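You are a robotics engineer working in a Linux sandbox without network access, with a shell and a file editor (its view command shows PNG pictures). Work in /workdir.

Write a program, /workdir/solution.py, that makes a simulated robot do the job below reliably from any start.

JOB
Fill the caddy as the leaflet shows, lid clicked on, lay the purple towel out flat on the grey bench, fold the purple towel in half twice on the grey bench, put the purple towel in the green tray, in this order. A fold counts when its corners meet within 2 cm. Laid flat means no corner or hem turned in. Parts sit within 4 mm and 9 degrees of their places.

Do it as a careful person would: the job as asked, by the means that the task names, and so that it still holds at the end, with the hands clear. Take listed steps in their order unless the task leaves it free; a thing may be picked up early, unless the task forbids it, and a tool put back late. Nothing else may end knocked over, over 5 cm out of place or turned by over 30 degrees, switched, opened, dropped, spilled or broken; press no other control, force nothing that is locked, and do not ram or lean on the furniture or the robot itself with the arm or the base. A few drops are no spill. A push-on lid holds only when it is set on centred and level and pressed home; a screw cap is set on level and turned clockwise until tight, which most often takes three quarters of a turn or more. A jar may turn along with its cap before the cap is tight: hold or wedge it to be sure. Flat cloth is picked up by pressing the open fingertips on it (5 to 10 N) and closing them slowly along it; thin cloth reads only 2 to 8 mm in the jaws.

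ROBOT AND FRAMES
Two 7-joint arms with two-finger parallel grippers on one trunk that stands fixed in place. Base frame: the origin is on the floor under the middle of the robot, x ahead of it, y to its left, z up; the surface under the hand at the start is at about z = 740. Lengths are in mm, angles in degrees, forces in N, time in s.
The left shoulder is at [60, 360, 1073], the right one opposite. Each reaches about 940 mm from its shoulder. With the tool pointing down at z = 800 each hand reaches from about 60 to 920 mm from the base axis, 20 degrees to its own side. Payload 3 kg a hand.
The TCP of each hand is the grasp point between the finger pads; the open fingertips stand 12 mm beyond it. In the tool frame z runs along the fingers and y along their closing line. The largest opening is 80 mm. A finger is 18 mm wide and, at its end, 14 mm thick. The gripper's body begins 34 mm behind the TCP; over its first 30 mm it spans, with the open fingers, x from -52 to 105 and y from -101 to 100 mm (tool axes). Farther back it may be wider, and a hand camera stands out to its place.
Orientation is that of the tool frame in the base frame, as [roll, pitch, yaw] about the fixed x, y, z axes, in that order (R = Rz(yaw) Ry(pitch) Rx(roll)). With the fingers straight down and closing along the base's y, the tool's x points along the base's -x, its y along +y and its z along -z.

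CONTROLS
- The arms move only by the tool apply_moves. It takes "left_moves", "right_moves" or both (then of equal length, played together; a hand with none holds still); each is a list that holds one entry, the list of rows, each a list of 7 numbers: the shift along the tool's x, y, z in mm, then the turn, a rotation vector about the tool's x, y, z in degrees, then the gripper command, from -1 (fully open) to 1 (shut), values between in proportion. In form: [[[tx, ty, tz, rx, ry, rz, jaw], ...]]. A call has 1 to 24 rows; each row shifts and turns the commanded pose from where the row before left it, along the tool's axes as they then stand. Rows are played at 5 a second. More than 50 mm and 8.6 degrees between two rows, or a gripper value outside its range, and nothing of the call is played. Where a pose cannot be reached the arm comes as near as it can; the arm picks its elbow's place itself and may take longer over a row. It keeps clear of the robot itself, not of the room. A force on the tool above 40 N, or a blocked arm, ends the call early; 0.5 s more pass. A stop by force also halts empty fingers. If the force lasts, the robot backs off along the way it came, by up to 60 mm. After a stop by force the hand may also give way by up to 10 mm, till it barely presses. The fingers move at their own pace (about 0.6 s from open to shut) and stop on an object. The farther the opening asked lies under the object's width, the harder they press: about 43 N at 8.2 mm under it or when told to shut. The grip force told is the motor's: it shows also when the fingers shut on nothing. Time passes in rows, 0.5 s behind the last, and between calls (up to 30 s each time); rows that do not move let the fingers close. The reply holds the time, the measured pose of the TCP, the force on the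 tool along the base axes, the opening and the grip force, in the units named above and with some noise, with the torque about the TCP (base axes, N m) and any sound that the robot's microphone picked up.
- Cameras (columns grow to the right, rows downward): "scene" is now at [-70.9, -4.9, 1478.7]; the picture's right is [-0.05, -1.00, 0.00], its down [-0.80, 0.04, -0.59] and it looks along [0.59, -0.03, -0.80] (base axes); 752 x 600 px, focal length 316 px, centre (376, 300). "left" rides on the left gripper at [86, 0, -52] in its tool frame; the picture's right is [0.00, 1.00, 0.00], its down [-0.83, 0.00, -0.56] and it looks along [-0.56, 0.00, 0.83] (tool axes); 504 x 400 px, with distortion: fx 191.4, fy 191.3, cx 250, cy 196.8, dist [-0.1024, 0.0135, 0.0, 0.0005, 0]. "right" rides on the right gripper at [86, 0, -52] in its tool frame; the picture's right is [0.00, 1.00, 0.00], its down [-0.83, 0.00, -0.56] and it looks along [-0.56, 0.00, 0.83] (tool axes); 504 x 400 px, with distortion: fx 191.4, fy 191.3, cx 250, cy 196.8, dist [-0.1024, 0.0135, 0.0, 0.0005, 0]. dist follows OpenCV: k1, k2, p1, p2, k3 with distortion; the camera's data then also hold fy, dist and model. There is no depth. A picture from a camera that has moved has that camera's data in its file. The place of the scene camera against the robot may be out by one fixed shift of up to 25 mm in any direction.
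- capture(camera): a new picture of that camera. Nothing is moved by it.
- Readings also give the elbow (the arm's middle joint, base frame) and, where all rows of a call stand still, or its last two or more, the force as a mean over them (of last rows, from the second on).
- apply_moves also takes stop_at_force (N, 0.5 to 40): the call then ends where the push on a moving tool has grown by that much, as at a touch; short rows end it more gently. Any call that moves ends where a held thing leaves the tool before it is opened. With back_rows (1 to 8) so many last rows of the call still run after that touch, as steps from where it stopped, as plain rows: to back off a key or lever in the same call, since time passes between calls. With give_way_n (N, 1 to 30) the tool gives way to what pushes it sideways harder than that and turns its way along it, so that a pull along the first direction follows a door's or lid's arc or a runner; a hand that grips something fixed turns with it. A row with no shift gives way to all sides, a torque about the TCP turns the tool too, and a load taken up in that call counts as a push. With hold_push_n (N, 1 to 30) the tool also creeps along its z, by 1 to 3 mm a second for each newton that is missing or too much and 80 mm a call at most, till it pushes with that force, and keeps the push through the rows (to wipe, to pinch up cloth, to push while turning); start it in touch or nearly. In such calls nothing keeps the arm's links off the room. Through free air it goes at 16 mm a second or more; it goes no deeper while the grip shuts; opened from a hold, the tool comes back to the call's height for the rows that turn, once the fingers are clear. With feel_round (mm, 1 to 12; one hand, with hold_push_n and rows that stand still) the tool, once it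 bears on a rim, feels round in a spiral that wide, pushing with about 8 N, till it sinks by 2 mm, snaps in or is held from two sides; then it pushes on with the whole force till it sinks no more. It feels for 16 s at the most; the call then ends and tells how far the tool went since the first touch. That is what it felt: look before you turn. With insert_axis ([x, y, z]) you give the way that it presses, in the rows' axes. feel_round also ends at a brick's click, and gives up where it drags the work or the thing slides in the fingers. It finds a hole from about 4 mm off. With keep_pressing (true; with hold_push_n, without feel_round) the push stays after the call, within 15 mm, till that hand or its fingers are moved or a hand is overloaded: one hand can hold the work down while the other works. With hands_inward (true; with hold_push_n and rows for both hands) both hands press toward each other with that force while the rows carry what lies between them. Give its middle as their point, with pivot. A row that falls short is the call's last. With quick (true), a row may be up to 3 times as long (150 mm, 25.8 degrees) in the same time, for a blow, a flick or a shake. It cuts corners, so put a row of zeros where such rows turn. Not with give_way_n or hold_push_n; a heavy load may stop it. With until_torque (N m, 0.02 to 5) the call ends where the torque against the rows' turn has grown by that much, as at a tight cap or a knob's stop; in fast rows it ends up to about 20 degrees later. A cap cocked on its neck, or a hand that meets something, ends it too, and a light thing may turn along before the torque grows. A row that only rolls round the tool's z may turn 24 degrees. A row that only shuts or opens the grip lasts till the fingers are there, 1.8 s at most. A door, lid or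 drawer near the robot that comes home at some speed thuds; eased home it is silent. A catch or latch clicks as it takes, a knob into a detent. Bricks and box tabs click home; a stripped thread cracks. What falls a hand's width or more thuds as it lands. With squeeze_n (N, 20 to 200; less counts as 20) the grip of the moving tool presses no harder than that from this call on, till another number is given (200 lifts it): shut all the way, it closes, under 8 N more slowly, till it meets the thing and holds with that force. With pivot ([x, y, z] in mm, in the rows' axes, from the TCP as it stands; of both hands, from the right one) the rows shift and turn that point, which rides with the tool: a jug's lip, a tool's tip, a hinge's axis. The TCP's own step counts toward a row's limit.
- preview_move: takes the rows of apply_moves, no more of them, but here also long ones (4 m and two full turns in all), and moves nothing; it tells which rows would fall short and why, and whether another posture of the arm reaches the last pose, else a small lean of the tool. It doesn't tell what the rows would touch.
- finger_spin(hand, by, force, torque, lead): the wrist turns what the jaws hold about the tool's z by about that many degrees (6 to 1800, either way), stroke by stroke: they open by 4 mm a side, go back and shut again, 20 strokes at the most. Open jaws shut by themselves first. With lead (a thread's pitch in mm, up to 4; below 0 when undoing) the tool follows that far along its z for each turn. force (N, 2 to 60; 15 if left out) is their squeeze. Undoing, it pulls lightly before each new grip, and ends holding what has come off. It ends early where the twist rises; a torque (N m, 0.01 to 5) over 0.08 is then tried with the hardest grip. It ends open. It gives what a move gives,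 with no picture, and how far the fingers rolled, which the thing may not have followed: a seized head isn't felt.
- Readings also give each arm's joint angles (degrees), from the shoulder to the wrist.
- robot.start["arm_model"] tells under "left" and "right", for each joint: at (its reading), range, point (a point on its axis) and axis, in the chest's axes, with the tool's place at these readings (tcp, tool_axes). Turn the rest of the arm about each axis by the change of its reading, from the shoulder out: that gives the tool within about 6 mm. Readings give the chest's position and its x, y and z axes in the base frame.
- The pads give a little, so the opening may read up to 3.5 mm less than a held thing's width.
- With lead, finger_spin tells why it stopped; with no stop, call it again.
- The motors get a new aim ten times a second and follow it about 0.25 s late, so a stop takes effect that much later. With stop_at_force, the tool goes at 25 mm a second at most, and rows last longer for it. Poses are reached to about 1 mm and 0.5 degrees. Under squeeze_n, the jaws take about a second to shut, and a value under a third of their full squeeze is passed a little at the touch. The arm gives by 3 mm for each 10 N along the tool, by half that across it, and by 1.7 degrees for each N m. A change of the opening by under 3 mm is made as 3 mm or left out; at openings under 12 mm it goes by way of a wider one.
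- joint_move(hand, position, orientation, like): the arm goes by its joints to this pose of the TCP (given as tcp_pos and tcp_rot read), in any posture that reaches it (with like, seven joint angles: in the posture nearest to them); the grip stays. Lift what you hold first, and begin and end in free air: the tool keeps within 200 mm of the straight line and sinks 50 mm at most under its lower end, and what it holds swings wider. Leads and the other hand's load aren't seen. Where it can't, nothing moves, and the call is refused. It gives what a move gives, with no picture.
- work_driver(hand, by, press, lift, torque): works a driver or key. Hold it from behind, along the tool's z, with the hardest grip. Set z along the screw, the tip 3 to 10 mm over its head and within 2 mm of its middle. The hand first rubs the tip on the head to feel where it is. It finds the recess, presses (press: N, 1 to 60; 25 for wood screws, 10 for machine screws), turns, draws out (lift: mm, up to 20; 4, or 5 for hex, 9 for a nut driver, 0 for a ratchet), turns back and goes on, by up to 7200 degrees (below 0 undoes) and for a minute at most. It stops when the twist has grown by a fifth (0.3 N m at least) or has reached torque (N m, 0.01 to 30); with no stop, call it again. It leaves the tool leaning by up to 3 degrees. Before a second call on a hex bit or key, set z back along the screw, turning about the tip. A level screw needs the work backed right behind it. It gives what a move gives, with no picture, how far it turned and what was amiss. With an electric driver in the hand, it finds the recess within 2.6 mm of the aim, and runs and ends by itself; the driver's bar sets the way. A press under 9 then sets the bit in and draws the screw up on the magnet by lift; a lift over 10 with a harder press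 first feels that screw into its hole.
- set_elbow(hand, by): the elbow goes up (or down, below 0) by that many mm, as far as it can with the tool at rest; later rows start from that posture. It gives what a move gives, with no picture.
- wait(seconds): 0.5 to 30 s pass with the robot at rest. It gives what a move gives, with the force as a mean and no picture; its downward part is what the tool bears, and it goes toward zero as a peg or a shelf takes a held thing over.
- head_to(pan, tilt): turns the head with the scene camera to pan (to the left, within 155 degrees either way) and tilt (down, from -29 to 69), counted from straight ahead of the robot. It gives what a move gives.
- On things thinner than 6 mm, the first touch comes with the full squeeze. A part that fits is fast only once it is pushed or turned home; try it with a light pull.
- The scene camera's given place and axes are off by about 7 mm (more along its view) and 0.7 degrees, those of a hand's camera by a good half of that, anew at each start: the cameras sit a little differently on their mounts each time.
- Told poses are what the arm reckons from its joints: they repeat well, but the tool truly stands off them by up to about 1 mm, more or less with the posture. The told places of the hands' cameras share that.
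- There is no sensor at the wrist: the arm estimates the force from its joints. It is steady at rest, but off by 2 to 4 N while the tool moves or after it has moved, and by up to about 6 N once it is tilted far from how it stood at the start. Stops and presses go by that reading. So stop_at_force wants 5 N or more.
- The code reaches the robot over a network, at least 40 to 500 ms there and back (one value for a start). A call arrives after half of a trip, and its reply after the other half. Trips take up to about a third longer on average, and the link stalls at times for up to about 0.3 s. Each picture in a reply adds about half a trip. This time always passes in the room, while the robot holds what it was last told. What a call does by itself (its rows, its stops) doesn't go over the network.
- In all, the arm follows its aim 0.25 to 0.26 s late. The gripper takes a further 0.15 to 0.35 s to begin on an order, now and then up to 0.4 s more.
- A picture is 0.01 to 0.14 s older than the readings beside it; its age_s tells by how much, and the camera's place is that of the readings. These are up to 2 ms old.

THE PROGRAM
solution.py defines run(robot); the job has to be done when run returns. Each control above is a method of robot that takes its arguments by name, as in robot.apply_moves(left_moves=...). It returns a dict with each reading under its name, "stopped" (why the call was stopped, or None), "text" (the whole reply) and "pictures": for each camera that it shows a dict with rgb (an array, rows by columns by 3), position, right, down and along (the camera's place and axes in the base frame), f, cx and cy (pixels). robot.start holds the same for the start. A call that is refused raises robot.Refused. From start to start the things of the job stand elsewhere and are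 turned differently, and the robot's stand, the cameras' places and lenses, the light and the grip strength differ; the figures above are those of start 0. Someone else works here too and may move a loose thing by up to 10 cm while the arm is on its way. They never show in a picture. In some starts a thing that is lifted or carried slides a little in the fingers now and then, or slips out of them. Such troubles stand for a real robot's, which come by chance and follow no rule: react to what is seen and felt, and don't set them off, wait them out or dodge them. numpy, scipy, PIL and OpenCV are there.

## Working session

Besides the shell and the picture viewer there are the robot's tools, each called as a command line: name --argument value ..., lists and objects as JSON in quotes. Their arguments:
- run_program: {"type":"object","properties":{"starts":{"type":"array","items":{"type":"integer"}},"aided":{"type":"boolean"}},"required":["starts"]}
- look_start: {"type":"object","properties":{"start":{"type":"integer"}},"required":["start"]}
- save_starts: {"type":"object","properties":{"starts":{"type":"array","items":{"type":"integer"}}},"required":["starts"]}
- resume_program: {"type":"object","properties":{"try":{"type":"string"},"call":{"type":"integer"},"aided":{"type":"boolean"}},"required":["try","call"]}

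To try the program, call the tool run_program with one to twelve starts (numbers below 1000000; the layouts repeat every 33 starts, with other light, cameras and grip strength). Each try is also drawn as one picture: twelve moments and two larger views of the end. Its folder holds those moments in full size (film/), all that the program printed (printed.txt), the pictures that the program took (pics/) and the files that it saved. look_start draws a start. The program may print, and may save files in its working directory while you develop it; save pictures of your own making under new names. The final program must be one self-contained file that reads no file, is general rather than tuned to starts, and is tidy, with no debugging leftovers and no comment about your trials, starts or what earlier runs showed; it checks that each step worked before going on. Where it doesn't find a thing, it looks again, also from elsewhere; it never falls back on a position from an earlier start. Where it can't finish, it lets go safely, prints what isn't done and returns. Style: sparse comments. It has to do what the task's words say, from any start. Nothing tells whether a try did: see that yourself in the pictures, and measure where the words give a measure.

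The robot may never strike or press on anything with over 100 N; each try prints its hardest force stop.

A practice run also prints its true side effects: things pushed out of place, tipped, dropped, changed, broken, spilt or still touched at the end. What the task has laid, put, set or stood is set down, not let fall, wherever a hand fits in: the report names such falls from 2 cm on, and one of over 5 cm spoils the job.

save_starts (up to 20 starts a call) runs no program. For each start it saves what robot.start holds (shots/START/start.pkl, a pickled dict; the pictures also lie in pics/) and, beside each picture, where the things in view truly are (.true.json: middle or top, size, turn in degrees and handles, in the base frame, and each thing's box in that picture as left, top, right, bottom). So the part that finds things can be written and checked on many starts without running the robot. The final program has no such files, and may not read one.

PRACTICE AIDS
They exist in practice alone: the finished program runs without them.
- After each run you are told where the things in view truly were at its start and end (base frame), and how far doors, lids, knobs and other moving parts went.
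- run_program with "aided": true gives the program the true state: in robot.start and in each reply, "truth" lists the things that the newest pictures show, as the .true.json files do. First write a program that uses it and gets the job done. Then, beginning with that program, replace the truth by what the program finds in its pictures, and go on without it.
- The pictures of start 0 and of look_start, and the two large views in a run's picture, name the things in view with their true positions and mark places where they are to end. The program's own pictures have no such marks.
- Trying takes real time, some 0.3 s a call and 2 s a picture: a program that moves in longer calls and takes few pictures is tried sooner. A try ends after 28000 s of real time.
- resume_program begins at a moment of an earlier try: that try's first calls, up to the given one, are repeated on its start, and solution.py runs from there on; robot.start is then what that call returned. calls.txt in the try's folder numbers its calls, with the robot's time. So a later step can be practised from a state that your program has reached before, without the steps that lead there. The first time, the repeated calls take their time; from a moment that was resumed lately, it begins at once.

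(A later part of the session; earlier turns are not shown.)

```bash
cd /workdir; cat src/40_room.py src/50_parts.py src/80_job.py; cat mk.sh
```

```text
# ---------------------------------------------------------------- keeping clear

GRIPPER_BODY = np.vstack([lattice((-24, 24), (-102, 102), (-34, -34)), lattice((-31, 31), (-102, 102), (-62, -62)),
                          lattice((-54, -26), (-20, 20), (-44, -44)), lattice((70, 110), (-20, 20), (-43, -43)),
                          lattice((30, 112), (-20, 20), (-68, -68)), lattice((-54, -54), (-20, 20), (-90, -50)), ring(52, -100), ring(60, -150), ring(55, -240)])
TAME, CRAMPED = 40.0, 200.0


@functools.lru_cache(64)
def gripper_points(opening):
    finger = np.vstack([lattice((-w, w), (0, thick), (z, z), step=5) for z, w, thick in ((TIP, 9, 14), (-8, 11, 17), (-28, 13, 26))])
    finger[:, 1] += opening / 2
    return np.vstack([finger, finger * [1, -1, 1], GRIPPER_BODY])


def body_of(hand):
    return np.vstack([gripper_points(hand.opening), hand.load])


class Prism:
    """The space under some points."""

    def __init__(self, points):
        self.hull = points[hull_order(points), :2]
        self.top = float(points[:, 2].max())
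        self.centre = self.hull.mean(0)
        self.radius = float(np.linalg.norm(self.hull - self.centre, axis=1).max())
        sides = [unit(across(a - b)) for a, b in zip(self.hull, np.roll(self.hull, -1, 0))]
        self.normals = np.array(sides + [toward(angle) for angle in range(0, 360, 45)])
        self.offsets = (self.hull @ self.normals.T).max(0)

    def aside(self, points):
        return (self.normals @ points[:, :2].T - self.offsets[:, None]).max(0)

    def near(self, points, within):
        return points[(np.abs(points[:, 0] - self.centre[0]) < self.radius + within) & (np.abs(points[:, 1] - self.centre[1]) < self.radius + within)]

    def distance(self, points, most=30.0):
        points = self.near(points[points[:, 2] < self.top + most], most)
        return float(np.maximum(self.aside(points), points[:, 2] - self.top).min(initial=most))


class Room:
    """What is known to stand about, and ways for the hands that keep clear of it."""

    def __init__(self, rig):
        self.rig = rig
        right = rig.right
        self.wall = min(-540.0, right.pose(gripper_points(80))[:, 1].min() - 15, right.chain.outermost(right.joints) - 15)
        self.floors, self.seen = {}, {}
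        self.things = {"robot": [Prism(ring(70, 1150) + vec(chain.shoulder[:2], 0)) for chain in rig.chains.values()]}

    def note(self, thing, pose):
        thing.pose = pose
        solids = [piece for piece in thing.pieces if piece.solid]
        self.seen[thing.name] = [(piece, pose) for piece in solids]
        self.things[thing.name] = [Prism(pose(piece.points)) for piece in solids]

    def forget(self, name):
        self.things.pop(name, None)
        self.seen.pop(name, None)

    def screens(self, *but):
        return [screen for name, screens in self.seen.items() if name not in but for screen in screens]

    def level(self, places):
        """The height of what a thing at these places would lie on."""
        return np.max([np.full(len(places), BENCH)] + [(floor.aside(places) < 0) * floor.top for floor in self.floors.values()], axis=0)

    def obstacles(self, but=()):
        return [prism for name, prisms in self.things.items() if name not in but for prism in prisms]

    def clearance(self, points, but=(), wall=True):
        if points[:, 2].min() < BENCH + 1 or any(floor.distance(points, 2) < 1 for floor in self.floors.values()):
            return -1.0
        return min([points[:, 1].min() - self.wall - 4 if wall else 30] + [prism.distance(points) for prism in self.obstacles(but)])

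    def headroom(self, poses, hand, margin, but=()):
        """The lowest height at which the tool can pass over these poses; infinite if it would meet the wall."""
        body = body_of(hand)
        way = poses[:1] + [step for a, b in zip(poses, poses[1:]) for step in a.steps_to(b, a.count_to(b, 12, 6))]
        points = np.vstack([pose.at_height(0)(body) for pose in way])
        if points[:, 1].min() < min(self.wall + 5, poses[0](body)[:, 1].min() - 1 if poses[1:] else np.inf):
            return np.inf
        height = BENCH + margin - points[:, 2].min()
        for prism in self.obstacles(but) + list(self.floors.values()):
            near = prism.near(points, 10)
            height = max(height, prism.top + margin - near[prism.aside(near) < 10, 2].min(initial=np.inf))
        return height

    def touches_wall(self, hand, postures):
        return min(map(hand.chain.outermost, postures)) < min(self.wall, hand.chain.outermost(hand.joints) - 2)

    def twist(self, hand, postures):
        """How contorted and cramped the arm gets in these postures; infinite if it cannot take them or would touch the wall."""
        chain = hand.chain
        if postures is None:
            return np.inf
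        slack, space = min(map(chain.slack, postures)), min(map(chain.outermost, postures)) - self.wall
        if slack < min(0, chain.slack(hand.joints) - 0.3) or space < 0 and self.touches_wall(hand, postures):
            return np.inf
        return max(max(abs(q[2]), abs(q[4]) - 55) for q in postures) + CRAMPED * (slack < 1.5 or space < 12)

    def posture_for(self, hand, poses):
        """The least contorted posture from which these poses can be passed, and its twist."""
        best = None, np.inf
        for inward in (0, 60, 120, 220):
            q = hand.chain.posture(poses[0], inward)
            if q is not None and best[1] > abs(q[2]):
                best = min(best, (q, self.twist(hand, hand.chain.follow(q, poses[1:]))), key=lambda one: one[1])
            if best[1] < TAME:
                break
        return best

    def way_out(self, hand, pose, margin, but):
        """From a pose to where the hand can rise freely; close to the shoulder, rising pushes the elbow back and out."""
        step, ways = hand.chain.roomy(pose).p - pose.p, []
        for angle in (0, -40, 40) if norm(step) > 5 else ():
            free = pose.shifted(yawed(angle) @ step)
            height = max(self.headroom([pose, free], hand, margin, but), pose.p[2])
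            if height < np.inf:
                ways.append([pose, pose.at_height(height), free.at_height(height)])
        return min(ways, key=lambda way: way[-1].p[2], default=[pose])

    def ends(self, hand, goal, margin, but):
        """The choices of how to leave the hand's place and the goal."""
        out, back = (self.way_out(hand, pose, margin, but) for pose in (hand.aim, goal))
        return [([hand.aim], [goal])] + [(out, back)] * (len(out + back) > 2)

    def straight_way(self, hand, ends, then, limit, margin, but):
        for out, back in ends:
            start, end = out[-1], back[-1]
            for bends in ([], [Pose(start.p, end.R)], [Pose(end.p, start.R)]):
                height = self.headroom([start, *bends, end], hand, margin, but)
                if height < np.inf:
                    way = out + [pose.at_height(max(height, pose.p[2])) for pose in (start, *bends, end)] + back[::-1]
                    if self.twist(hand, hand.chain.follow(hand.joints, way + then)) < limit:
                        return way
        return None

    def passes(self, bodies, margin, but):
        """Whether a swing stays clear of things, and does not dip towards the cloth on the bench."""
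        lows = [body[:, 2].min() for body in bodies]
        return min(lows) > min(BENCH + 60, lows[0] - 6, lows[-1] - 6) and all(self.clearance(body, but, False) > 0.7 * margin for body in bodies)

    def swinging_way(self, hand, ends, lifts, then, limit, margin, but):
        """A way by the joints: the poses that lead out to free air, those that lead on to the goal, and the posture for these."""
        chain = hand.chain
        for both in reversed(ends):
            height = max(self.headroom([both[0][-1]] * 2, hand, margin, but), self.headroom(both[1][-1:], hand, margin, but))
            if height < np.inf:
                out, back = (way + [way[-1].at_height(max(height + lift, way[-1].p[2]))] for way, lift in zip(both, lifts))
                rise, (q, twist) = chain.follow(hand.joints, out), self.posture_for(hand, back[::-1] + then)
                if rise is not None and twist < limit and not self.touches_wall(hand, rise):
                    sweep = np.linspace(rise[-1], q, 30)
                    if self.passes([chain.forward(p)[0](body_of(hand)) for p in sweep], margin, but) and self.twist(hand, sweep) < np.inf:
                        return out, back[::-1], q
        return None

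    def travel(self, hand, goal, then=(), margin=25.0, but=(), mm=45.0, insist=True):
        """Goes up, over and down to a pose, in a posture from which the poses in then can be reached."""
        ends = self.ends(hand, goal, margin, but)
        for limit in (TAME, CRAMPED, 2 * CRAMPED):
            way = self.straight_way(hand, ends, list(then), TAME if limit < 2 * CRAMPED else limit, margin, but)
            if way:
                return hand.lead(way, mm)
            for lifts in ((0, 0), (45, 45), (100, 100), (160, 160), (160, 45), (45, 160)):
                way = self.swinging_way(hand, ends, lifts, list(then), limit, margin, but)
                if way:
                    out, back, q = way
                    if hand.lead(out, mm)["stopped"]:
                        return None
                    reply = hand.swing(back[0], q)
                    if reply:
                        return reply if reply["stopped"] else hand.lead(back, mm)
                    ends = self.ends(hand, goal, margin, but)
        if insist and self.posture_for(hand, [goal, *then])[0] is not None and self.withdraw(hand):
            return self.travel(hand, goal, then, margin, but, mm, False)
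        raise Trouble(f"the {hand.name} hand cannot reach {goal.p.round()}")

    def withdraw(self, hand):
        """Rises and takes an easy posture high over the bench."""
        chain = hand.chain
        rest = Pose(chain.shoulder + [420, -90 * chain.side, -20], down(0))
        q = chain.posture(rest, 0)
        for height, reach, inward in ((230, 0, 0), (230, 420, 0), (300, 420, 0), (300, 420, 100), (300, 420, 100)):
            way = self.way_out(hand, hand.aim, 12, ())
            way.append(way[-1].at_height(max(BENCH + height, way[-1].p[2])))
            way.append(chain.roomy(way[-1], reach).shifted([0, -inward * chain.side, 0]))
            if not self.touches_wall(hand, chain.follow(hand.joints, way) or [hand.joints]):
                hand.lead(way, 45)
                hand.aim = hand.pose
                if self.twist(hand, np.linspace(hand.joints, q, 30)) < np.inf and hand.swing(rest, q):
                    return True
        return False

    def park(self, hand):
        self.travel(hand, Pose([430, 45 + hand.chain.side * 385, 1040], down(0)))

    def look_from(self, hand, poses):
        """Takes a picture from the first of these poses that can be reached, or from higher up."""
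        for pose in poses:
            height = self.headroom([pose], hand, 15)
            if height < np.inf:
                try:
                    self.travel(hand, pose.at_height(max(height, pose.p[2])), margin=15)
                except Trouble:
                    continue
                return hand.look()
        raise Trouble(f"the {hand.name} hand cannot get to a place to look from")


def eye_at(point, R):
    """The tool's pose that brings its camera to this point."""
    return Pose(point - R @ [86, 0, -52], R)


# ---------------------------------------------------------------- the caddy and its parts

CADDY_HEIGHT = 28.0
ANY_WAY = tuple(range(0, 360, 15))
STANDING, LOOSE, IN_SOCKET = (6, 6, 0.3, 0.2, 0.2, 6), (6, 6, 5, 6, 6, 6), (1.5, 1.5, 0.3, 3, 3, 2)


class Part(Thing):
    """Once a part is in place its frame lies like the caddy's, but for one of its turns.

    grip is the height that the fingertips go down to; a grasp is a yaw, a shift along the part and a width."""

    def __init__(self, name, pieces, pocket, depth, grip, grasps, turns=ANY_WAY, period=None, socket=None):
        super().__init__(name, pieces)
        self.depth, self.grip, self.grasps, self.turns, self.period, self.socket = depth, grip, grasps, turns, period, socket
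        self.seat = vec(pocket, CADDY_HEIGHT - depth)
        self.pin = socket is not None

    def upright(self):
        return [yawed(angle) for angle in range(0, self.period or 1, 10)]

    def toppled(self):
        droop = 5.5 if self.name == "brush" else 0
        step = 4 if self.height > 100 else 12
        return [yawed(angle) @ turn([0, 90 - droop, 0]) for angle in range(0, 360, step)]


def all_round(width):
    return [(yaw, 0, width) for yaw in ANY_WAY]


def make_caddy():
    def pocket(x, y, *half):
        return Piece((cuboid(*half, CADDY_HEIGHT) if half[1:] else ring(half[0], CADDY_HEIGHT)) + [x, y, 0])

    return Thing("caddy", [Piece(cuboid(50, 105, 0, CADDY_HEIGHT), "wood"), pocket(-20, 72, 22), pocket(-20, 12, 13.5, 13.5), pocket(-20, -60, 13, 36),
                           pocket(28, 78, 3, 10.5), pocket(28, 30, 4), pocket(28, -16, 5.5), pocket(28, -72, 13)])


def make_parts():
    """In the leaflet's order."""
    jar = [Piece(lathe((1, 19.5), (3, 20), (27, 20)), "white"), Piece(lathe((27, 18.6), (34.5, 18.6)), "white"), Piece(ring(16.2, 35), "cream")]
    lid = [Piece(lathe((0, 21), (11, 21), (12.3, 20.3)), "leaf"), Piece(ring(16, 12.5), "white")]
    bottle = [Piece(cuboid(12.5, 12.5, 1, 35.5), "amber"), Piece(lathe((40, 8), (66, 7.5)), "white")]
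    stick = [Piece(lathe((0, 1.2), (8, 2.5), (105, 2.5), (110, 1)), "wood")]
    file = [Piece(np.vstack([cuboid(2, 9, 0, 106), cuboid(1.5, 5.5, 110.5)]), "red")]
    brush = [Piece(lathe((1, 10.8), (42, 11)), "maroon"), Piece(lathe((42, 11), (63, 17), (73, 15.4)), "pink")]
    pen = [Piece(lathe((0, 2.8), (35, 4), (85, 3.9)), "blue"), Piece(lathe((85, 3.3), (100, 1.3))), Piece(lathe((100, 0.7), (111, 0.7)))]
    block_grasps = [(yaw, shift, 24) for yaw in (90, 270) for shift in (0, -18, 18)] + [(0, 0, 70), (180, 0, 70)]
    return [
        Part("jar", jar, (-20, 72), 12, 15, all_round(40)),
        Part("lid", lid, (-20, 72), -17, 2, all_round(42)),
        Part("block", [Piece(cuboid(11.8, 34.8, 0.3, 24), "mint")], (-20, -60), 12, 15.5, block_grasps, (0, 180), 180),
        Part("bottle", bottle, (-20, 12), 12, 46, all_round(15), (0,), 90),
        Part("stick", stick, (28, 30), 24, 72, all_round(5), socket=0),
        Part("file", file, (28, 78), 24, 72, [(0, 0, 18), (180, 0, 18)], (0, 180), 180, socket=38),
        Part("brush", brush, (28, -72), 12, 54, all_round(33)),
        Part("pen", pen, (28, -16), 24, 70, all_round(8), socket=-39),
    ]


class Grasp:
    def __init__(self, part, yaw, shift, width, pitch, higher):
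        sag = TIP * abs(np.cos(np.radians(pitch))) + 9 * abs(np.sin(np.radians(pitch)))
        self.tool = Pose([0, shift, part.grip + higher + sag], down(yaw, pitch))
        self.width, self.opening = width, min(80.0, width + 11)
        self.cost = 0.15 * abs(pitch) + 0.1 * abs(shift) + 0.2 * higher + 18 * (width > 60)
        self.shut = 0.76 * width if part.name == "block" else 0.0

    def holds(self, hand):
        if self.shut:
            return hand.grip > 2.5
        return max(2.0, self.width - 5) < hand.gap < self.width + 2


# ---------------------------------------------------------------- the job

def stand_clear(rig, room):
    """Sets down what a hand may still hold, and takes both hands away."""
    for hand in (rig.left, rig.right):
        try:
            if hand.opening == 0 and hand.gap > 1.3:
                hand.move(hand.aim.at_height(BENCH + 25), mm=5, stop_at_force=6)
                hand.move(*[(hand.aim, min(80, hand.gap + 20))] * 3, hand.aim.shifted(60 * UP))
            room.park(hand)
        except (Trouble, rig.robot.Refused):
            hand.move(hand.aim.at_height(max(hand.aim.p[2], BENCH + 200)))


def run(robot):
    rig = Rig(robot)
    room = Room(rig)
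    undone = []
    for name, stage in (("filling the caddy", Filling), ("folding the towel and putting it away", Folding)):
        stand_clear(rig, room)
        try:
            stage(rig, room).run()
        except (Trouble, robot.Refused) as trouble:
            undone.append(f"{name}: {trouble}")
    stand_clear(rig, room)
    say("Not done: " + "; ".join(undone) if undone else "Done.")
#!/bin/bash
cd /workdir; fs=""; for f in "$@"; do fs="$fs dev/$f.py"; done; cat src/*.py dev/aid.py $fs dev/guard.py > solution.py; python3 dev/names.py solution.py && echo built; ls runs | tail -1
```

```bash
cd /workdir; cat src/10_core.py src/20_rig.py
```

```text
"""Fills the manicure caddy, then spreads, folds and puts away the purple towel. Lengths in mm, angles in degrees."""
import functools
import itertools

import cv2
import numpy as np
from scipy import ndimage
from scipy.spatial import ConvexHull
from scipy.spatial.transform import Rotation

BENCH = 740.0
UP = np.array([0.0, 0.0, 1.0])
TIP = 12.0


class Trouble(Exception):
    """A step cannot be finished."""


class Slip(Exception):
    """What was to be held is not in the fingers."""


def say(*words):
    print(*words, flush=True)


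# ---------------------------------------------------------------- geometry

def vec(*parts):
    return np.concatenate(parts, axis=None).astype(float)


def norm(v):
    return float(np.linalg.norm(v))


def unit(v):
    v = np.asarray(v, float)
    return v / max(norm(v), 1e-9)


def across(v):
    return np.array([-v[1], v[0]])


def heading(v):
    return float(np.degrees(np.arctan2(v[1], v[0])))


def toward(angle):
    return np.array([np.cos(np.radians(angle)), np.sin(np.radians(angle))])


def wrap(angle, period=360.0):
    return (angle + period / 2) % period - period / 2


def turn(rotvec):
    return cv2.Rodrigues(np.radians(np.asarray(rotvec, float)))[0]


def turn_of(R):
    sine = np.array([R[2, 1] - R[1, 2], R[0, 2] - R[2, 0], R[1, 0] - R[0, 1]]) / 2
    cosine = (np.trace(R) - 1) / 2
    if cosine < -0.9:
        return Rotation.from_matrix(R).as_rotvec(degrees=True)
    return np.degrees(np.arctan2(norm(sine), cosine)) * unit(sine)


def yawed(angle):
    return turn([0, 0, angle])


def down(yaw, pitch=0.0, roll=0.0):
    """Tool pointing down with its camera looking towards yaw; pitch lifts the camera's side."""
    return yawed(yaw) @ np.diag([-1.0, 1.0, -1.0]) @ turn([0, pitch, 0]) @ turn([roll, 0, 0])


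class Pose:
    def __init__(self, p, R=None):
        self.p = np.array(p, float)
        self.R = np.eye(3) if R is None else np.array(R, float)

    def __mul__(self, other):
        return Pose(self.p + self.R @ other.p, self.R @ other.R)

    def __call__(self, points):
        return np.asarray(points, float) @ self.R.T + self.p

    def inv(self):
        return Pose(-self.R.T @ self.p, self.R.T)

    def shifted(self, by):
        return Pose(self.p + by, self.R)

    def at_height(self, z):
        return Pose(vec(self.p[:2], z), self.R)

    def nudged(self, step):
        return Pose(self.p + step[:3], turn(step[3:]) @ self.R)

    def offset_to(self, other):
        return vec(other.p - self.p, turn_of(other.R @ self.R.T))

    def steps_to(self, other, n):
        whole = self.offset_to(other)
        return [self.nudged(whole * (i + 1) / n) for i in range(n)]

    def count_to(self, other, mm, degrees):
        whole = self.offset_to(other)
        return int(max(1, np.ceil(norm(whole[:3]) / mm), np.ceil(norm(whole[3:]) / degrees)))

    @property
    def tilt(self):
        return float(np.degrees(np.arccos(np.clip(self.R[2, 2], -1, 1))))


def ring(radius, z, count=32):
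    angles = np.arange(count) * 2 * np.pi / count
    return np.c_[radius * np.cos(angles), radius * np.sin(angles), np.full(count, z)]


def lathe(*profile):
    return np.vstack([ring(radius, z) for z, radius in profile])


def cuboid(half_x, half_y, *levels):
    return np.array([[x, y, z] for z in levels for x, y in ((half_x, half_y), (-half_x, half_y), (-half_x, -half_y), (half_x, -half_y))], float)


def lattice(*spans, step=7.0):
    axes = [np.linspace(low, high, int(np.ceil(abs(high - low) / step)) + 1) for low, high in spans]
    return np.stack(np.meshgrid(*axes), -1).reshape(-1, len(spans))


def hull_order(points):
    return cv2.convexHull(np.ascontiguousarray(points[:, :2], np.float32), returnPoints=False)[:, 0]


# ---------------------------------------------------------------- arms

class Chain:
    """Kinematics of one arm, for choosing postures and foreseeing where its elbow goes."""

    def __init__(self, model, chest):
        self.zero = np.array(model["at"], float)
        self.limits = np.array(model["range"], float)
        self.points = np.array(model["point"], float) + chest
        self.axes = np.array([unit(a) for a in model["axis"]])
        self.tool = Pose(np.array(model["tcp"]) + chest, Rotation.from_matrix(np.array(model["tool_axes"]).T).as_matrix())
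        self.shoulder = self.points[0]
        self.side = np.sign(self.shoulder[1])

    def forward(self, q):
        R, t = np.eye(3), np.zeros(3)
        points, axes = np.empty((7, 3)), np.empty((7, 3))
        for i in range(7):
            points[i], axes[i] = R @ self.points[i] + t, R @ self.axes[i]
            step = turn(axes[i] * (q[i] - self.zero[i]))
            R, t = step @ R, step @ (t - points[i]) + points[i]
        return Pose(t, R) * self.tool, points, axes

    def converge(self, q, goal, inward=None, rounds=2):
        """Smallest joint change to a pose; with inward, the elbow also stands that far in from the arm's plane."""
        q = np.array(q, float)
        side = vec(-self.side * across(unit(goal.p[:2] - self.shoulder[:2])), 0)
        for _ in range(rounds):
            tool, points, axes = self.forward(q)
            error = tool.offset_to(goal)
            jacobian = np.vstack([np.radians(np.cross(axes, tool.p - points).T), axes.T])
            if inward is not None:
                row = np.radians(np.cross(axes, points[3] - points) @ side) * (np.arange(7) < 3)
                jacobian = np.vstack([jacobian, row])
                error = vec(error, inward - (points[3] - self.shoulder) @ side)
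            if norm(error) < 0.05:
                break
            step = jacobian.T @ np.linalg.solve(jacobian @ jacobian.T + 1e-3 * np.eye(len(error)), error)
            q += step * min(1.0, 25 / np.abs(step).max())
        return q, norm(error)

    def posture(self, goal, inward):
        reach = goal.p[:2] - self.shoulder[:2]
        bearing = heading(reach)
        facing = heading(np.cross(goal.R[:, 1], UP))
        lean = np.clip((norm(reach) - 450) / 5, -30, 50)
        swing = np.degrees(np.arcsin(min(inward / 330, 1)))
        sense = np.sign(self.axes[0, 2])
        roll = (-self.side * -1 * (facing - bearing) + 209) % 360 - 209
        first = np.degrees(np.arctan2(swing, lean)) if swing else 0.0
        seeds = [[sense * bearing, lean, 0, 130, 0, 45, roll]]
        if swing:
            fold = wrap(first, 180)
            seeds.insert(0, [sense * bearing + fold, np.hypot(lean, swing) * (1 if abs(first) <= 90 else -1), -fold, 130, 0, 45, roll])
        found = []
        for seed in seeds:
            q, error = self.converge(seed, goal, inward, 14)
            q[6] = (q[6] + 225) % 360 - 225
            if error < 0.5 and self.slack(q) > 0:
                found.append(q)
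        return max(found, key=self.slack) if found else None

    def roomy(self, pose, reach=340):
        """The pose, moved out from the shoulder as far as the elbow's range needs."""
        away = pose.p[:2] - self.shoulder[:2]
        return pose.shifted(vec(unit(away) * max(0, reach - norm(away)), 0))

    def slack(self, q):
        return float(np.minimum(q - self.limits[:, 0], self.limits[:, 1] - q).min())

    def follow(self, q, poses):
        """The postures passed through on straight moves to these poses; None where that fails."""
        here, passed = self.forward(q)[0], [np.array(q, float)]
        for pose in poses:
            for step in here.steps_to(pose, here.count_to(pose, 40, 15)):
                q, error = self.converge(q, step, rounds=3)
                if error > 3:
                    return None
                passed.append(q)
            here = pose
        return passed

    def outermost(self, q):
        """The least y that the arm's links take up."""
        _, points, axes = self.forward(q)
        elbow = points[3, 1] - 75 * abs(axes[3, 1]) - 60
        wrist = points[4, 1] - 70 * abs(axes[5, 1]) - 55
        return min(elbow, wrist, points[6, 1] - 60)


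class Hand:
    def __init__(self, rig, name):
        self.rig, self.name = rig, name
        self.chain = rig.chains[name]
        self.aim = self.pose
        self.opening = 80.0 if self.gap > 78 else self.gap if self.grip < 5 else 0.0
        self.mount, self.casts = np.zeros(6), []
        self.load = np.empty((0, 3))

    def reading(self, key):
        return np.array(self.rig.state[f"{self.name}_{key}"], float)

    @property
    def pose(self):
        return Pose(self.reading("tcp_pos"), Rotation.from_euler("xyz", self.reading("tcp_rot"), degrees=True).as_matrix())

    @property
    def yaw(self):
        return heading(np.cross(self.aim.R[:, 1], UP))

    @property
    def gap(self):
        return float(self.reading("finger_gap"))

    @property
    def grip(self):
        return float(self.reading("grasp_force"))

    @property
    def force(self):
        return self.reading("wrist_force")

    @property
    def joints(self):
        return self.reading("joint angles")

    def move(self, *stations, **options):
        return self.rig.move({self: stations}, **options)

    def lead(self, poses, mm):
        """Moves through those of the poses that differ from the one before."""
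        poses = [after for before, after in zip([self.aim, *poses], poses) if norm(before.offset_to(after)) > 0.05]
        return self.move(*poses, mm=mm) if poses else {"stopped": None}

    def jaws(self, *openings, **options):
        return self.rig.move({self: [(self.aim, opening) for opening in openings]}, **options)

    def settle(self, goal, within=0.6):
        """Works off what friction in the joints leaves of a move."""
        for _ in range(4):
            error = self.pose.offset_to(goal)
            if norm(error[:2]) < within and abs(error[2]) < 2 * within and norm(error[3:]) < within:
                break
            self.move(self.aim.nudged(0.6 * error))

    def look(self):
        return View(self.rig.call("capture", camera=self.name)["pictures"][self.name], self, self.pose, self.gap)

    def swing(self, goal, like):
        """Goes by the joints, in short legs: on a long one the arm may make a detour that does not heed the room."""
        postures = np.linspace(self.joints, like, int(np.abs(like - self.joints).max() // 75) + 2)[1:]
        for pose, q in zip([self.chain.forward(q)[0] for q in postures[:-1]] + [goal], postures):
            rotation = Rotation.from_matrix(pose.R).as_euler("xyz", degrees=True)
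            try:
                reply = self.rig.call("joint_move", hand=self.name, position=pose.p.tolist(), orientation=rotation.tolist(), like=q.tolist())
            except self.rig.robot.Refused:
                return None
            self.aim = self.pose if reply["stopped"] else pose
            if reply["stopped"]:
                break
        return reply


class Rig:
    def __init__(self, robot):
        self.robot, self.state = robot, robot.start
        chest = np.array(self.state["chest position"], float)
        self.chains = {name: Chain(self.state["arm_model"][name], chest) for name in ("left", "right")}
        self.left, self.right = Hand(self, "left"), Hand(self, "right")

    def call(self, control, **arguments):
        reply = getattr(self.robot, control)(**arguments)
        if "left_tcp_pos" in reply:
            self.state = reply
        return reply

    def move(self, ways, mm=45.0, degrees=8.0, **options):
        """Leads hands through stations in step; a station is a pose, or a pose and an opening."""
        plans = {hand: [(hand.aim, hand.opening)] for hand in ways}
        for stations in zip(*ways.values()):
            goals = [s if isinstance(s, tuple) else (s, plans[hand][-1][1]) for hand, s in zip(ways, stations)]
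            count = max(plans[hand][-1][0].count_to(goal[0], mm, degrees) for hand, goal in zip(ways, goals))
            for plan, (pose, opening) in zip(plans.values(), goals):
                plan += zip(plan[-1][0].steps_to(pose, count), np.linspace(plan[-1][1], opening, count + 1)[1:])
        heard = ""
        for first in range(0, len(plan) - 1, 24):
            rows = {}
            for hand, plan in plans.items():
                part = plan[first:first + 25]
                steps = [(before.inv() * after, opening) for (before, _), (after, opening) in zip(part, part[1:])]
                rows[f"{hand.name}_moves"] = [[vec(s.p, turn_of(s.R), np.clip(1 - opening / 40, -1, 1)).round(4).tolist() for s, opening in steps]]
                hand.aim, hand.opening = part[-1]
            reply = self.call("apply_moves", **rows, **options)
            heard += reply["text"]
            if "out of reach" in reply["text"]:
                reply = dict(reply, stopped="out of reach")
            for hand in ways:
                if reply["stopped"]:
                    hand.aim = hand.pose
                elif "hold_push_n" in options:
                    hand.aim = Pose(hand.pose([0, 0, 0.3 * options["hold_push_n"]]), hand.aim.R)
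            if reply["stopped"]:
                break
        return dict(reply, text=heard)
```

```bash
cd /workdir; ls runs/092_start401; cut -c1-230 runs/092_start401/out.txt | grep -n -i -E "block|trouble|not done|look" | head -60
```

```text
calls.txt
film
film.png
log.pkl
out.txt
pics
printed.txt
solution.py
16:#15 overlook apply  t=28.0  | r p[429.9, -244.3, 930.2] f[1, 3, 0] gap 80.0 gf 0 q[-6, -4, 21, 144, 8, 60, 10] e-336 real 53
19:#17 jar close_look apply  t=30.9  | r p[525.4, -173.9, 818.8] f[1, 3, 0] gap 80.0 gf 0 q[0, 24, 20, 128, -6, 41, 24] e-331 real 59
59:#36 jar close_look apply  t=60.5  | r p[608.5, -201.8, 907.6] f[0, -1, 0] gap 50.8 gf 0 q[0, 22, 15, 114, 1, 56, 30] e-337 real 109
62:#38 jar close_look apply  t=63.4  | r p[536.8, -156.6, 827.8] f[0, 2, 1] gap 50.8 gf 0 q[4, 26, 18, 123, -3, 47, 23] e-320 real 114
66:#40 overlook apply  t=66.3  | r p[431.0, -245.1, 929.5] f[1, 2, -1] gap 50.8 gf 0 q[-3, -4, 18, 144, 8, 59, 10] e-337 real 119
69:#42 lid close_look apply  t=69.0  | r p[455.0, -179.5, 823.1] f[2, 1, 0] gap 50.8 gf 0 q[3, 15, 20, 142, -1, 35, 23] e-325 real 123
116:#64 lid close_look apply  t=103.5  | r p[607.1, -182.5, 891.3] f[1, 3, 0] gap 53.4 gf 0 q[0, 25, 18, 112, -5, 56, 20] e-334 real 193
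119:#66 lid close_look apply  t=106.0  | r p[532.8, -158.0, 829.9] f[1, 3, -1] gap 53.4 gf 0 q[2, 25, 19, 124, -4, 46, 24] e-323 real 198
123:#68 overlook apply  t=108.9  | r p[428.2, -245.3, 925.2] f[1, 3, -1] gap 53.4 gf 0 q[-4, -4, 20, 144, 7, 59, 10] e-335 real 204
126:>> TROUBLE block close_look the right hand cannot get to a place to look from
127:>> TROUBLE block find the right hand cannot get to a place to look from
128:>> TROUBLE block install the right hand cannot get to a place to look from
129:#70 overlook apply  t=111.1  | r p[428.3, -244.8, 925.4] f[1, 3, -1] gap 53.4 gf 0 q[-4, -4, 20, 144, 7, 59, 10] e-337 real 208
132:#72 bottle close_look apply  t=113.7  | r p[545.2, -236.2, 845.1] f[-2, 1, -1] gap 53.4 gf 0 q[-3, 20, 16, 128, -4, 44, 16] e-347 real 213
193:#101 bottle close_look apply  t=158.3  | r p[518.3, -171.1, 867.2] f[0, 1, -1] gap 26.4 gf 0 q[-7, 15, 30, 135, -32, 38, -55] e-336 real 307
196:#103 bottle close_look apply  t=164.1  | r p[536.7, -215.6, 859.8] f[0, 2, -2] gap 26.4 gf 0 q[-4, 19, 19, 127, -2, 50, 17] e-344 real 315
200:#105 overlook apply  t=166.8  | r p[432.3, -241.8, 929.9] f[2, 3, -1] gap 26.4 gf 0 q[-6, -4, 21, 143, 8, 60, 10] e-336 real 320
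203:#107 stick close_look apply  t=169.2  | r p[418.2, -277.8, 852.8] f[-1, 4, -1] gap 26.4 gf 0 q[-8, 14, 18, 137, 3, 66, 9] e-356 real 324
249:#130 stick close_look apply  t=213.4  | r p[596.1, -188.2, 881.6] f[0, 1, -3] gap 15.9 gf 0 q[7, 23, 11, 116, -1, 51, 18] e-322 real 418
252:#132 stick close_look apply  t=216.0  | r p[596.0, -258.6, 881.0] f[0, 3, -1] gap 15.9 gf 0 q[2, 20, 8, 120, -1, 50, 11] e-341 real 424
256:#134 overlook apply  t=218.8  | r p[430.3, -243.5, 930.7] f[1, 4, -3] gap 15.9 gf 0 q[4, -4, 12, 143, 7, 60, 11] e-340 real 431
259:#136 file close_look apply  t=221.4  | r p[418.5, -239.4, 853.1] f[0, 4, -2] gap 15.9 gf 0 q[4, 14, 11, 135, 7, 66, 10] e-335 real 437
301:#157 file close_look apply  t=253.9  | r p[596.1, -140.4, 890.0] f[2, 1, 0] gap 29.3 gf 0 q[9, 24, 13, 113, -2, 53, 23] e-310 real 521
304:#159 file close_look apply  t=256.2  | r p[595.8, -209.6, 889.7] f[1, 1, -2] gap 29.3 gf 0 q[4, 21, 11, 118, -1, 51, 16] e-331 real 527
308:#161 overlook apply  t=259.1  | r p[430.3, -243.6, 930.5] f[0, 2, -2] gap 29.3 gf 0 q[3, -4, 13, 143, 7, 60, 11] e-339 real 534
311:#163 brush close_look apply  t=261.6  | r p[514.8, -357.9, 856.9] f[0, 2, 0] gap 29.3 gf 0 q[-5, 12, 5, 137, -1, 43, 1] e-365 real 540
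350:#182 brush close_look apply  t=291.1  | r p[649.0, -288.7, 993.5] f[0, 3, -1] gap 44.1 gf 0 q[-3, 19, 13, 103, -9, 70, -17] e-351 real 595
353:#184 brush close_look apply  t=294.5  | r p[584.6, -299.9, 865.6] f[1, 2, -2] gap 44.1 gf 0 q[-3, 22, 9, 120, -2, 54, 8] e-356 real 601
357:#186 overlook apply  t=297.2  | r p[430.8, -243.8, 929.5] f[2, 2, -1] gap 44.1 gf 0 q[1, -4, 14, 143, 7, 60, 11] e-338 real 606
360:#188 pen close_look apply  t=299.5  | r p[417.7, -316.4, 852.7] f[0, 2, -2] gap 44.1 gf 0 q[-4, 13, 9, 138, 2, 66, 5] e-357 real 610
409:#212 pen close_look apply  t=342.3  | r p[595.7, -235.5, 889.2] f[1, 2, 0] gap 18.6 gf 0 q[2, 20, 11, 119, -2, 51, 14] e-337 real 688
412:#214 pen close_look apply  t=345.0  | r p[595.6, -305.9, 880.6] f[0, 0, -1] gap 18.6 gf 0 q[-3, 19, 8, 122, -2, 49, 7] e-356 real 693
421:#220 overlook apply  t=352.3  | r p[430.5, -244.5, 930.4] f[0, 1, 0] gap 18.6 gf 0 q[2, -4, 13, 144, 7, 60, 11] e-338 real 705
424:>> TROUBLE block close_look the right hand cannot get to a place to look from
425:>> TROUBLE block find the right hand cannot get to a place to look from
426:>> TROUBLE block install the right hand cannot get to a place to look from
432:#226 overlook apply  t=359.6  | r p[430.9, -244.6, 929.2] f[0, 1, -1] gap 18.6 gf 0 q[2, -4, 13, 143, 7, 60, 11] e-339 real 718
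435:>> TROUBLE block close_look the right hand cannot get to a place to look from
436:>> TROUBLE block find the right hand cannot get to a place to look from
437:>> TROUBLE block install the right hand cannot get to a place to look from
444:>> END t=367 jar [-1,0,0] t0; lid [-1,0,0] t0; block [-102,-194,-24] t0 y89; bottle [-1,0,0] t0 y0; stick [-2,-1,0] t2; file [2,0,0] t3 y0; brush [-1,0,2] t0; pen [-1,0,0] t0
565:Not done: filling the caddy: the right hand cannot get to a place to look from
```

```bash
cd /workdir; cat dev/sim.py | head -150; (time python3 dev/sim.py 5) 2>&1 | tail -20
```

```text
"""sim.py layouts: planner-only dry run with true poses"""
from shapes import *
import p1,time,sys
from p1 import ypr
class Robot:
    class Refused(Exception): pass
    def __init__(self,s):
        self.start=pickle.load(open('/workdir/shots/%d/start.pkl'%s,'rb')); self.st=dict(self.start); self.n=self.nj=0; self.rng=np.random.default_rng(s); self.width=0; self.bad=0
        self.ch={h:Chain(self.start['arm_model'][h],np.array(self.start['chest position'])) for h in ('left','right')}
        self.P={h:pose_of(self.st,h) for h in self.ch}
    def put(self,h,p,q=None):
        self.P[h]=p; q,e=self.ch[h].converge(self.st[h+'_joint angles'] if q is None else q,p,rounds=4)
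        self.bad+=e>3 or self.ch[h].slack(q)<-1
        self.st[h+'_tcp_pos']=p.p.tolist(); self.st[h+'_tcp_rot']=Rotation.from_matrix(p.R).as_euler('xyz',degrees=True).tolist(); self.st[h+'_joint angles']=q.tolist()
    def apply_moves(self,**k):
        for h in self.ch:
            for r in k.get(h+'_moves',[[]])[0]:
                self.put(h,self.P[h]*Pose(r[:3],turn(r[3:6])))
                o=40*(1-r[6]); self.st[h+'_finger_gap']=max(o,self.width-1); self.st[h+'_grasp_force']=20*(o<self.width-1)
            if h+'_moves' in k and norm(np.sum(k[h+'_moves'][0],0)[:3])>60:
                q=np.array(self.st[h+'_joint angles']); d=self.rng.normal(0,3); q2=self.ch[h].converge(q+[d,0,-d,0,0,0,0],self.P[h],rounds=4)[0]
                if self.ch[h].slack(q2)>0: self.st[h+'_joint angles']=q2.tolist()
        if 'hold_push_n' in k: self.P['right']=self.P['right']*Pose([0,0,.3*k['hold_push_n']])
        self.n+=1; return dict(self.st,stopped=None,text='snap')
    def joint_move(self,hand,position,orientation,like):
        self.nj+=1; self.put(hand,Pose(position,Rotation.from_euler('xyz',orientation,degrees=True).as_matrix()),like); return dict(self.st,stopped=None,text='')
def go(s):
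    F=p1.setup(s); R=Robot(s); F.hand.rig.robot=R; out=[]; t0=time.time()
    Hand.look=lambda self:types.SimpleNamespace(tool=self.pose)
    F.survey=lambda:0; F.review=lambda *a:0; F.track_caddy=lambda *a:True; F.measure=lambda p,v:(p.pose,.8); F.in_hand=lambda p,g,h,v,s,b:h; F.disturbed=lambda:[]
    def lab(p): F.label_known=True
    F.find_label=lab; pk,pl,ins=F.pick_up,F.plan,F.install
    def pick(p,g):
        R.width=g.width; pick=p.pose*g.tool
        if F.c>22: out.append('%s c%d %s%s'%(p.name,F.c,ypr(pick.R),' w%d'%g.width if p.name=='block' else ''))
        return pk(p,g)
    def plan(p,goals):
        r=pl(p,goals); F.c=min(r[0],999) if goals[0].p[0]>510 else min(F.c,r[0]+20); return r
    mr=F.make_room
    F.make_room=lambda p:(out.append('ROOM for '+p.name),mr(p))[1]
    def install(p):
        try: ins(p)
        except Trouble as e: out.append('[%s: %s]'%(p.name,str(e)[:44])); raise
    F.pick_up,F.plan,F.install=pick,plan,install; w=F.room.withdraw
    F.room.withdraw=lambda h:(out.append('WITHDRAW'),w(h))[1]
    try: F.room.park(F.hand.rig.left); F.run(); F.room.park(F.hand)
    except Trouble as e: out.append('FAILED '+str(e))
    return '%d j%d%s %s %.0fs'%(s,R.nj,' BAD%d'%R.bad if R.bad else '',' | '.join(out),time.time()-t0)
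if __name__=='__main__':
    from multiprocessing import Pool
    for l in Pool(2).imap(go,[int(a) for a in sys.argv[1:]] or [s for s in range(33) if s!=15]): print(l,flush=True)
5 j6 ROOM for block | block c52 -91/-29 w70 6s

real	0m6.630s
user	0m7.736s
sys	0m0.172s
```

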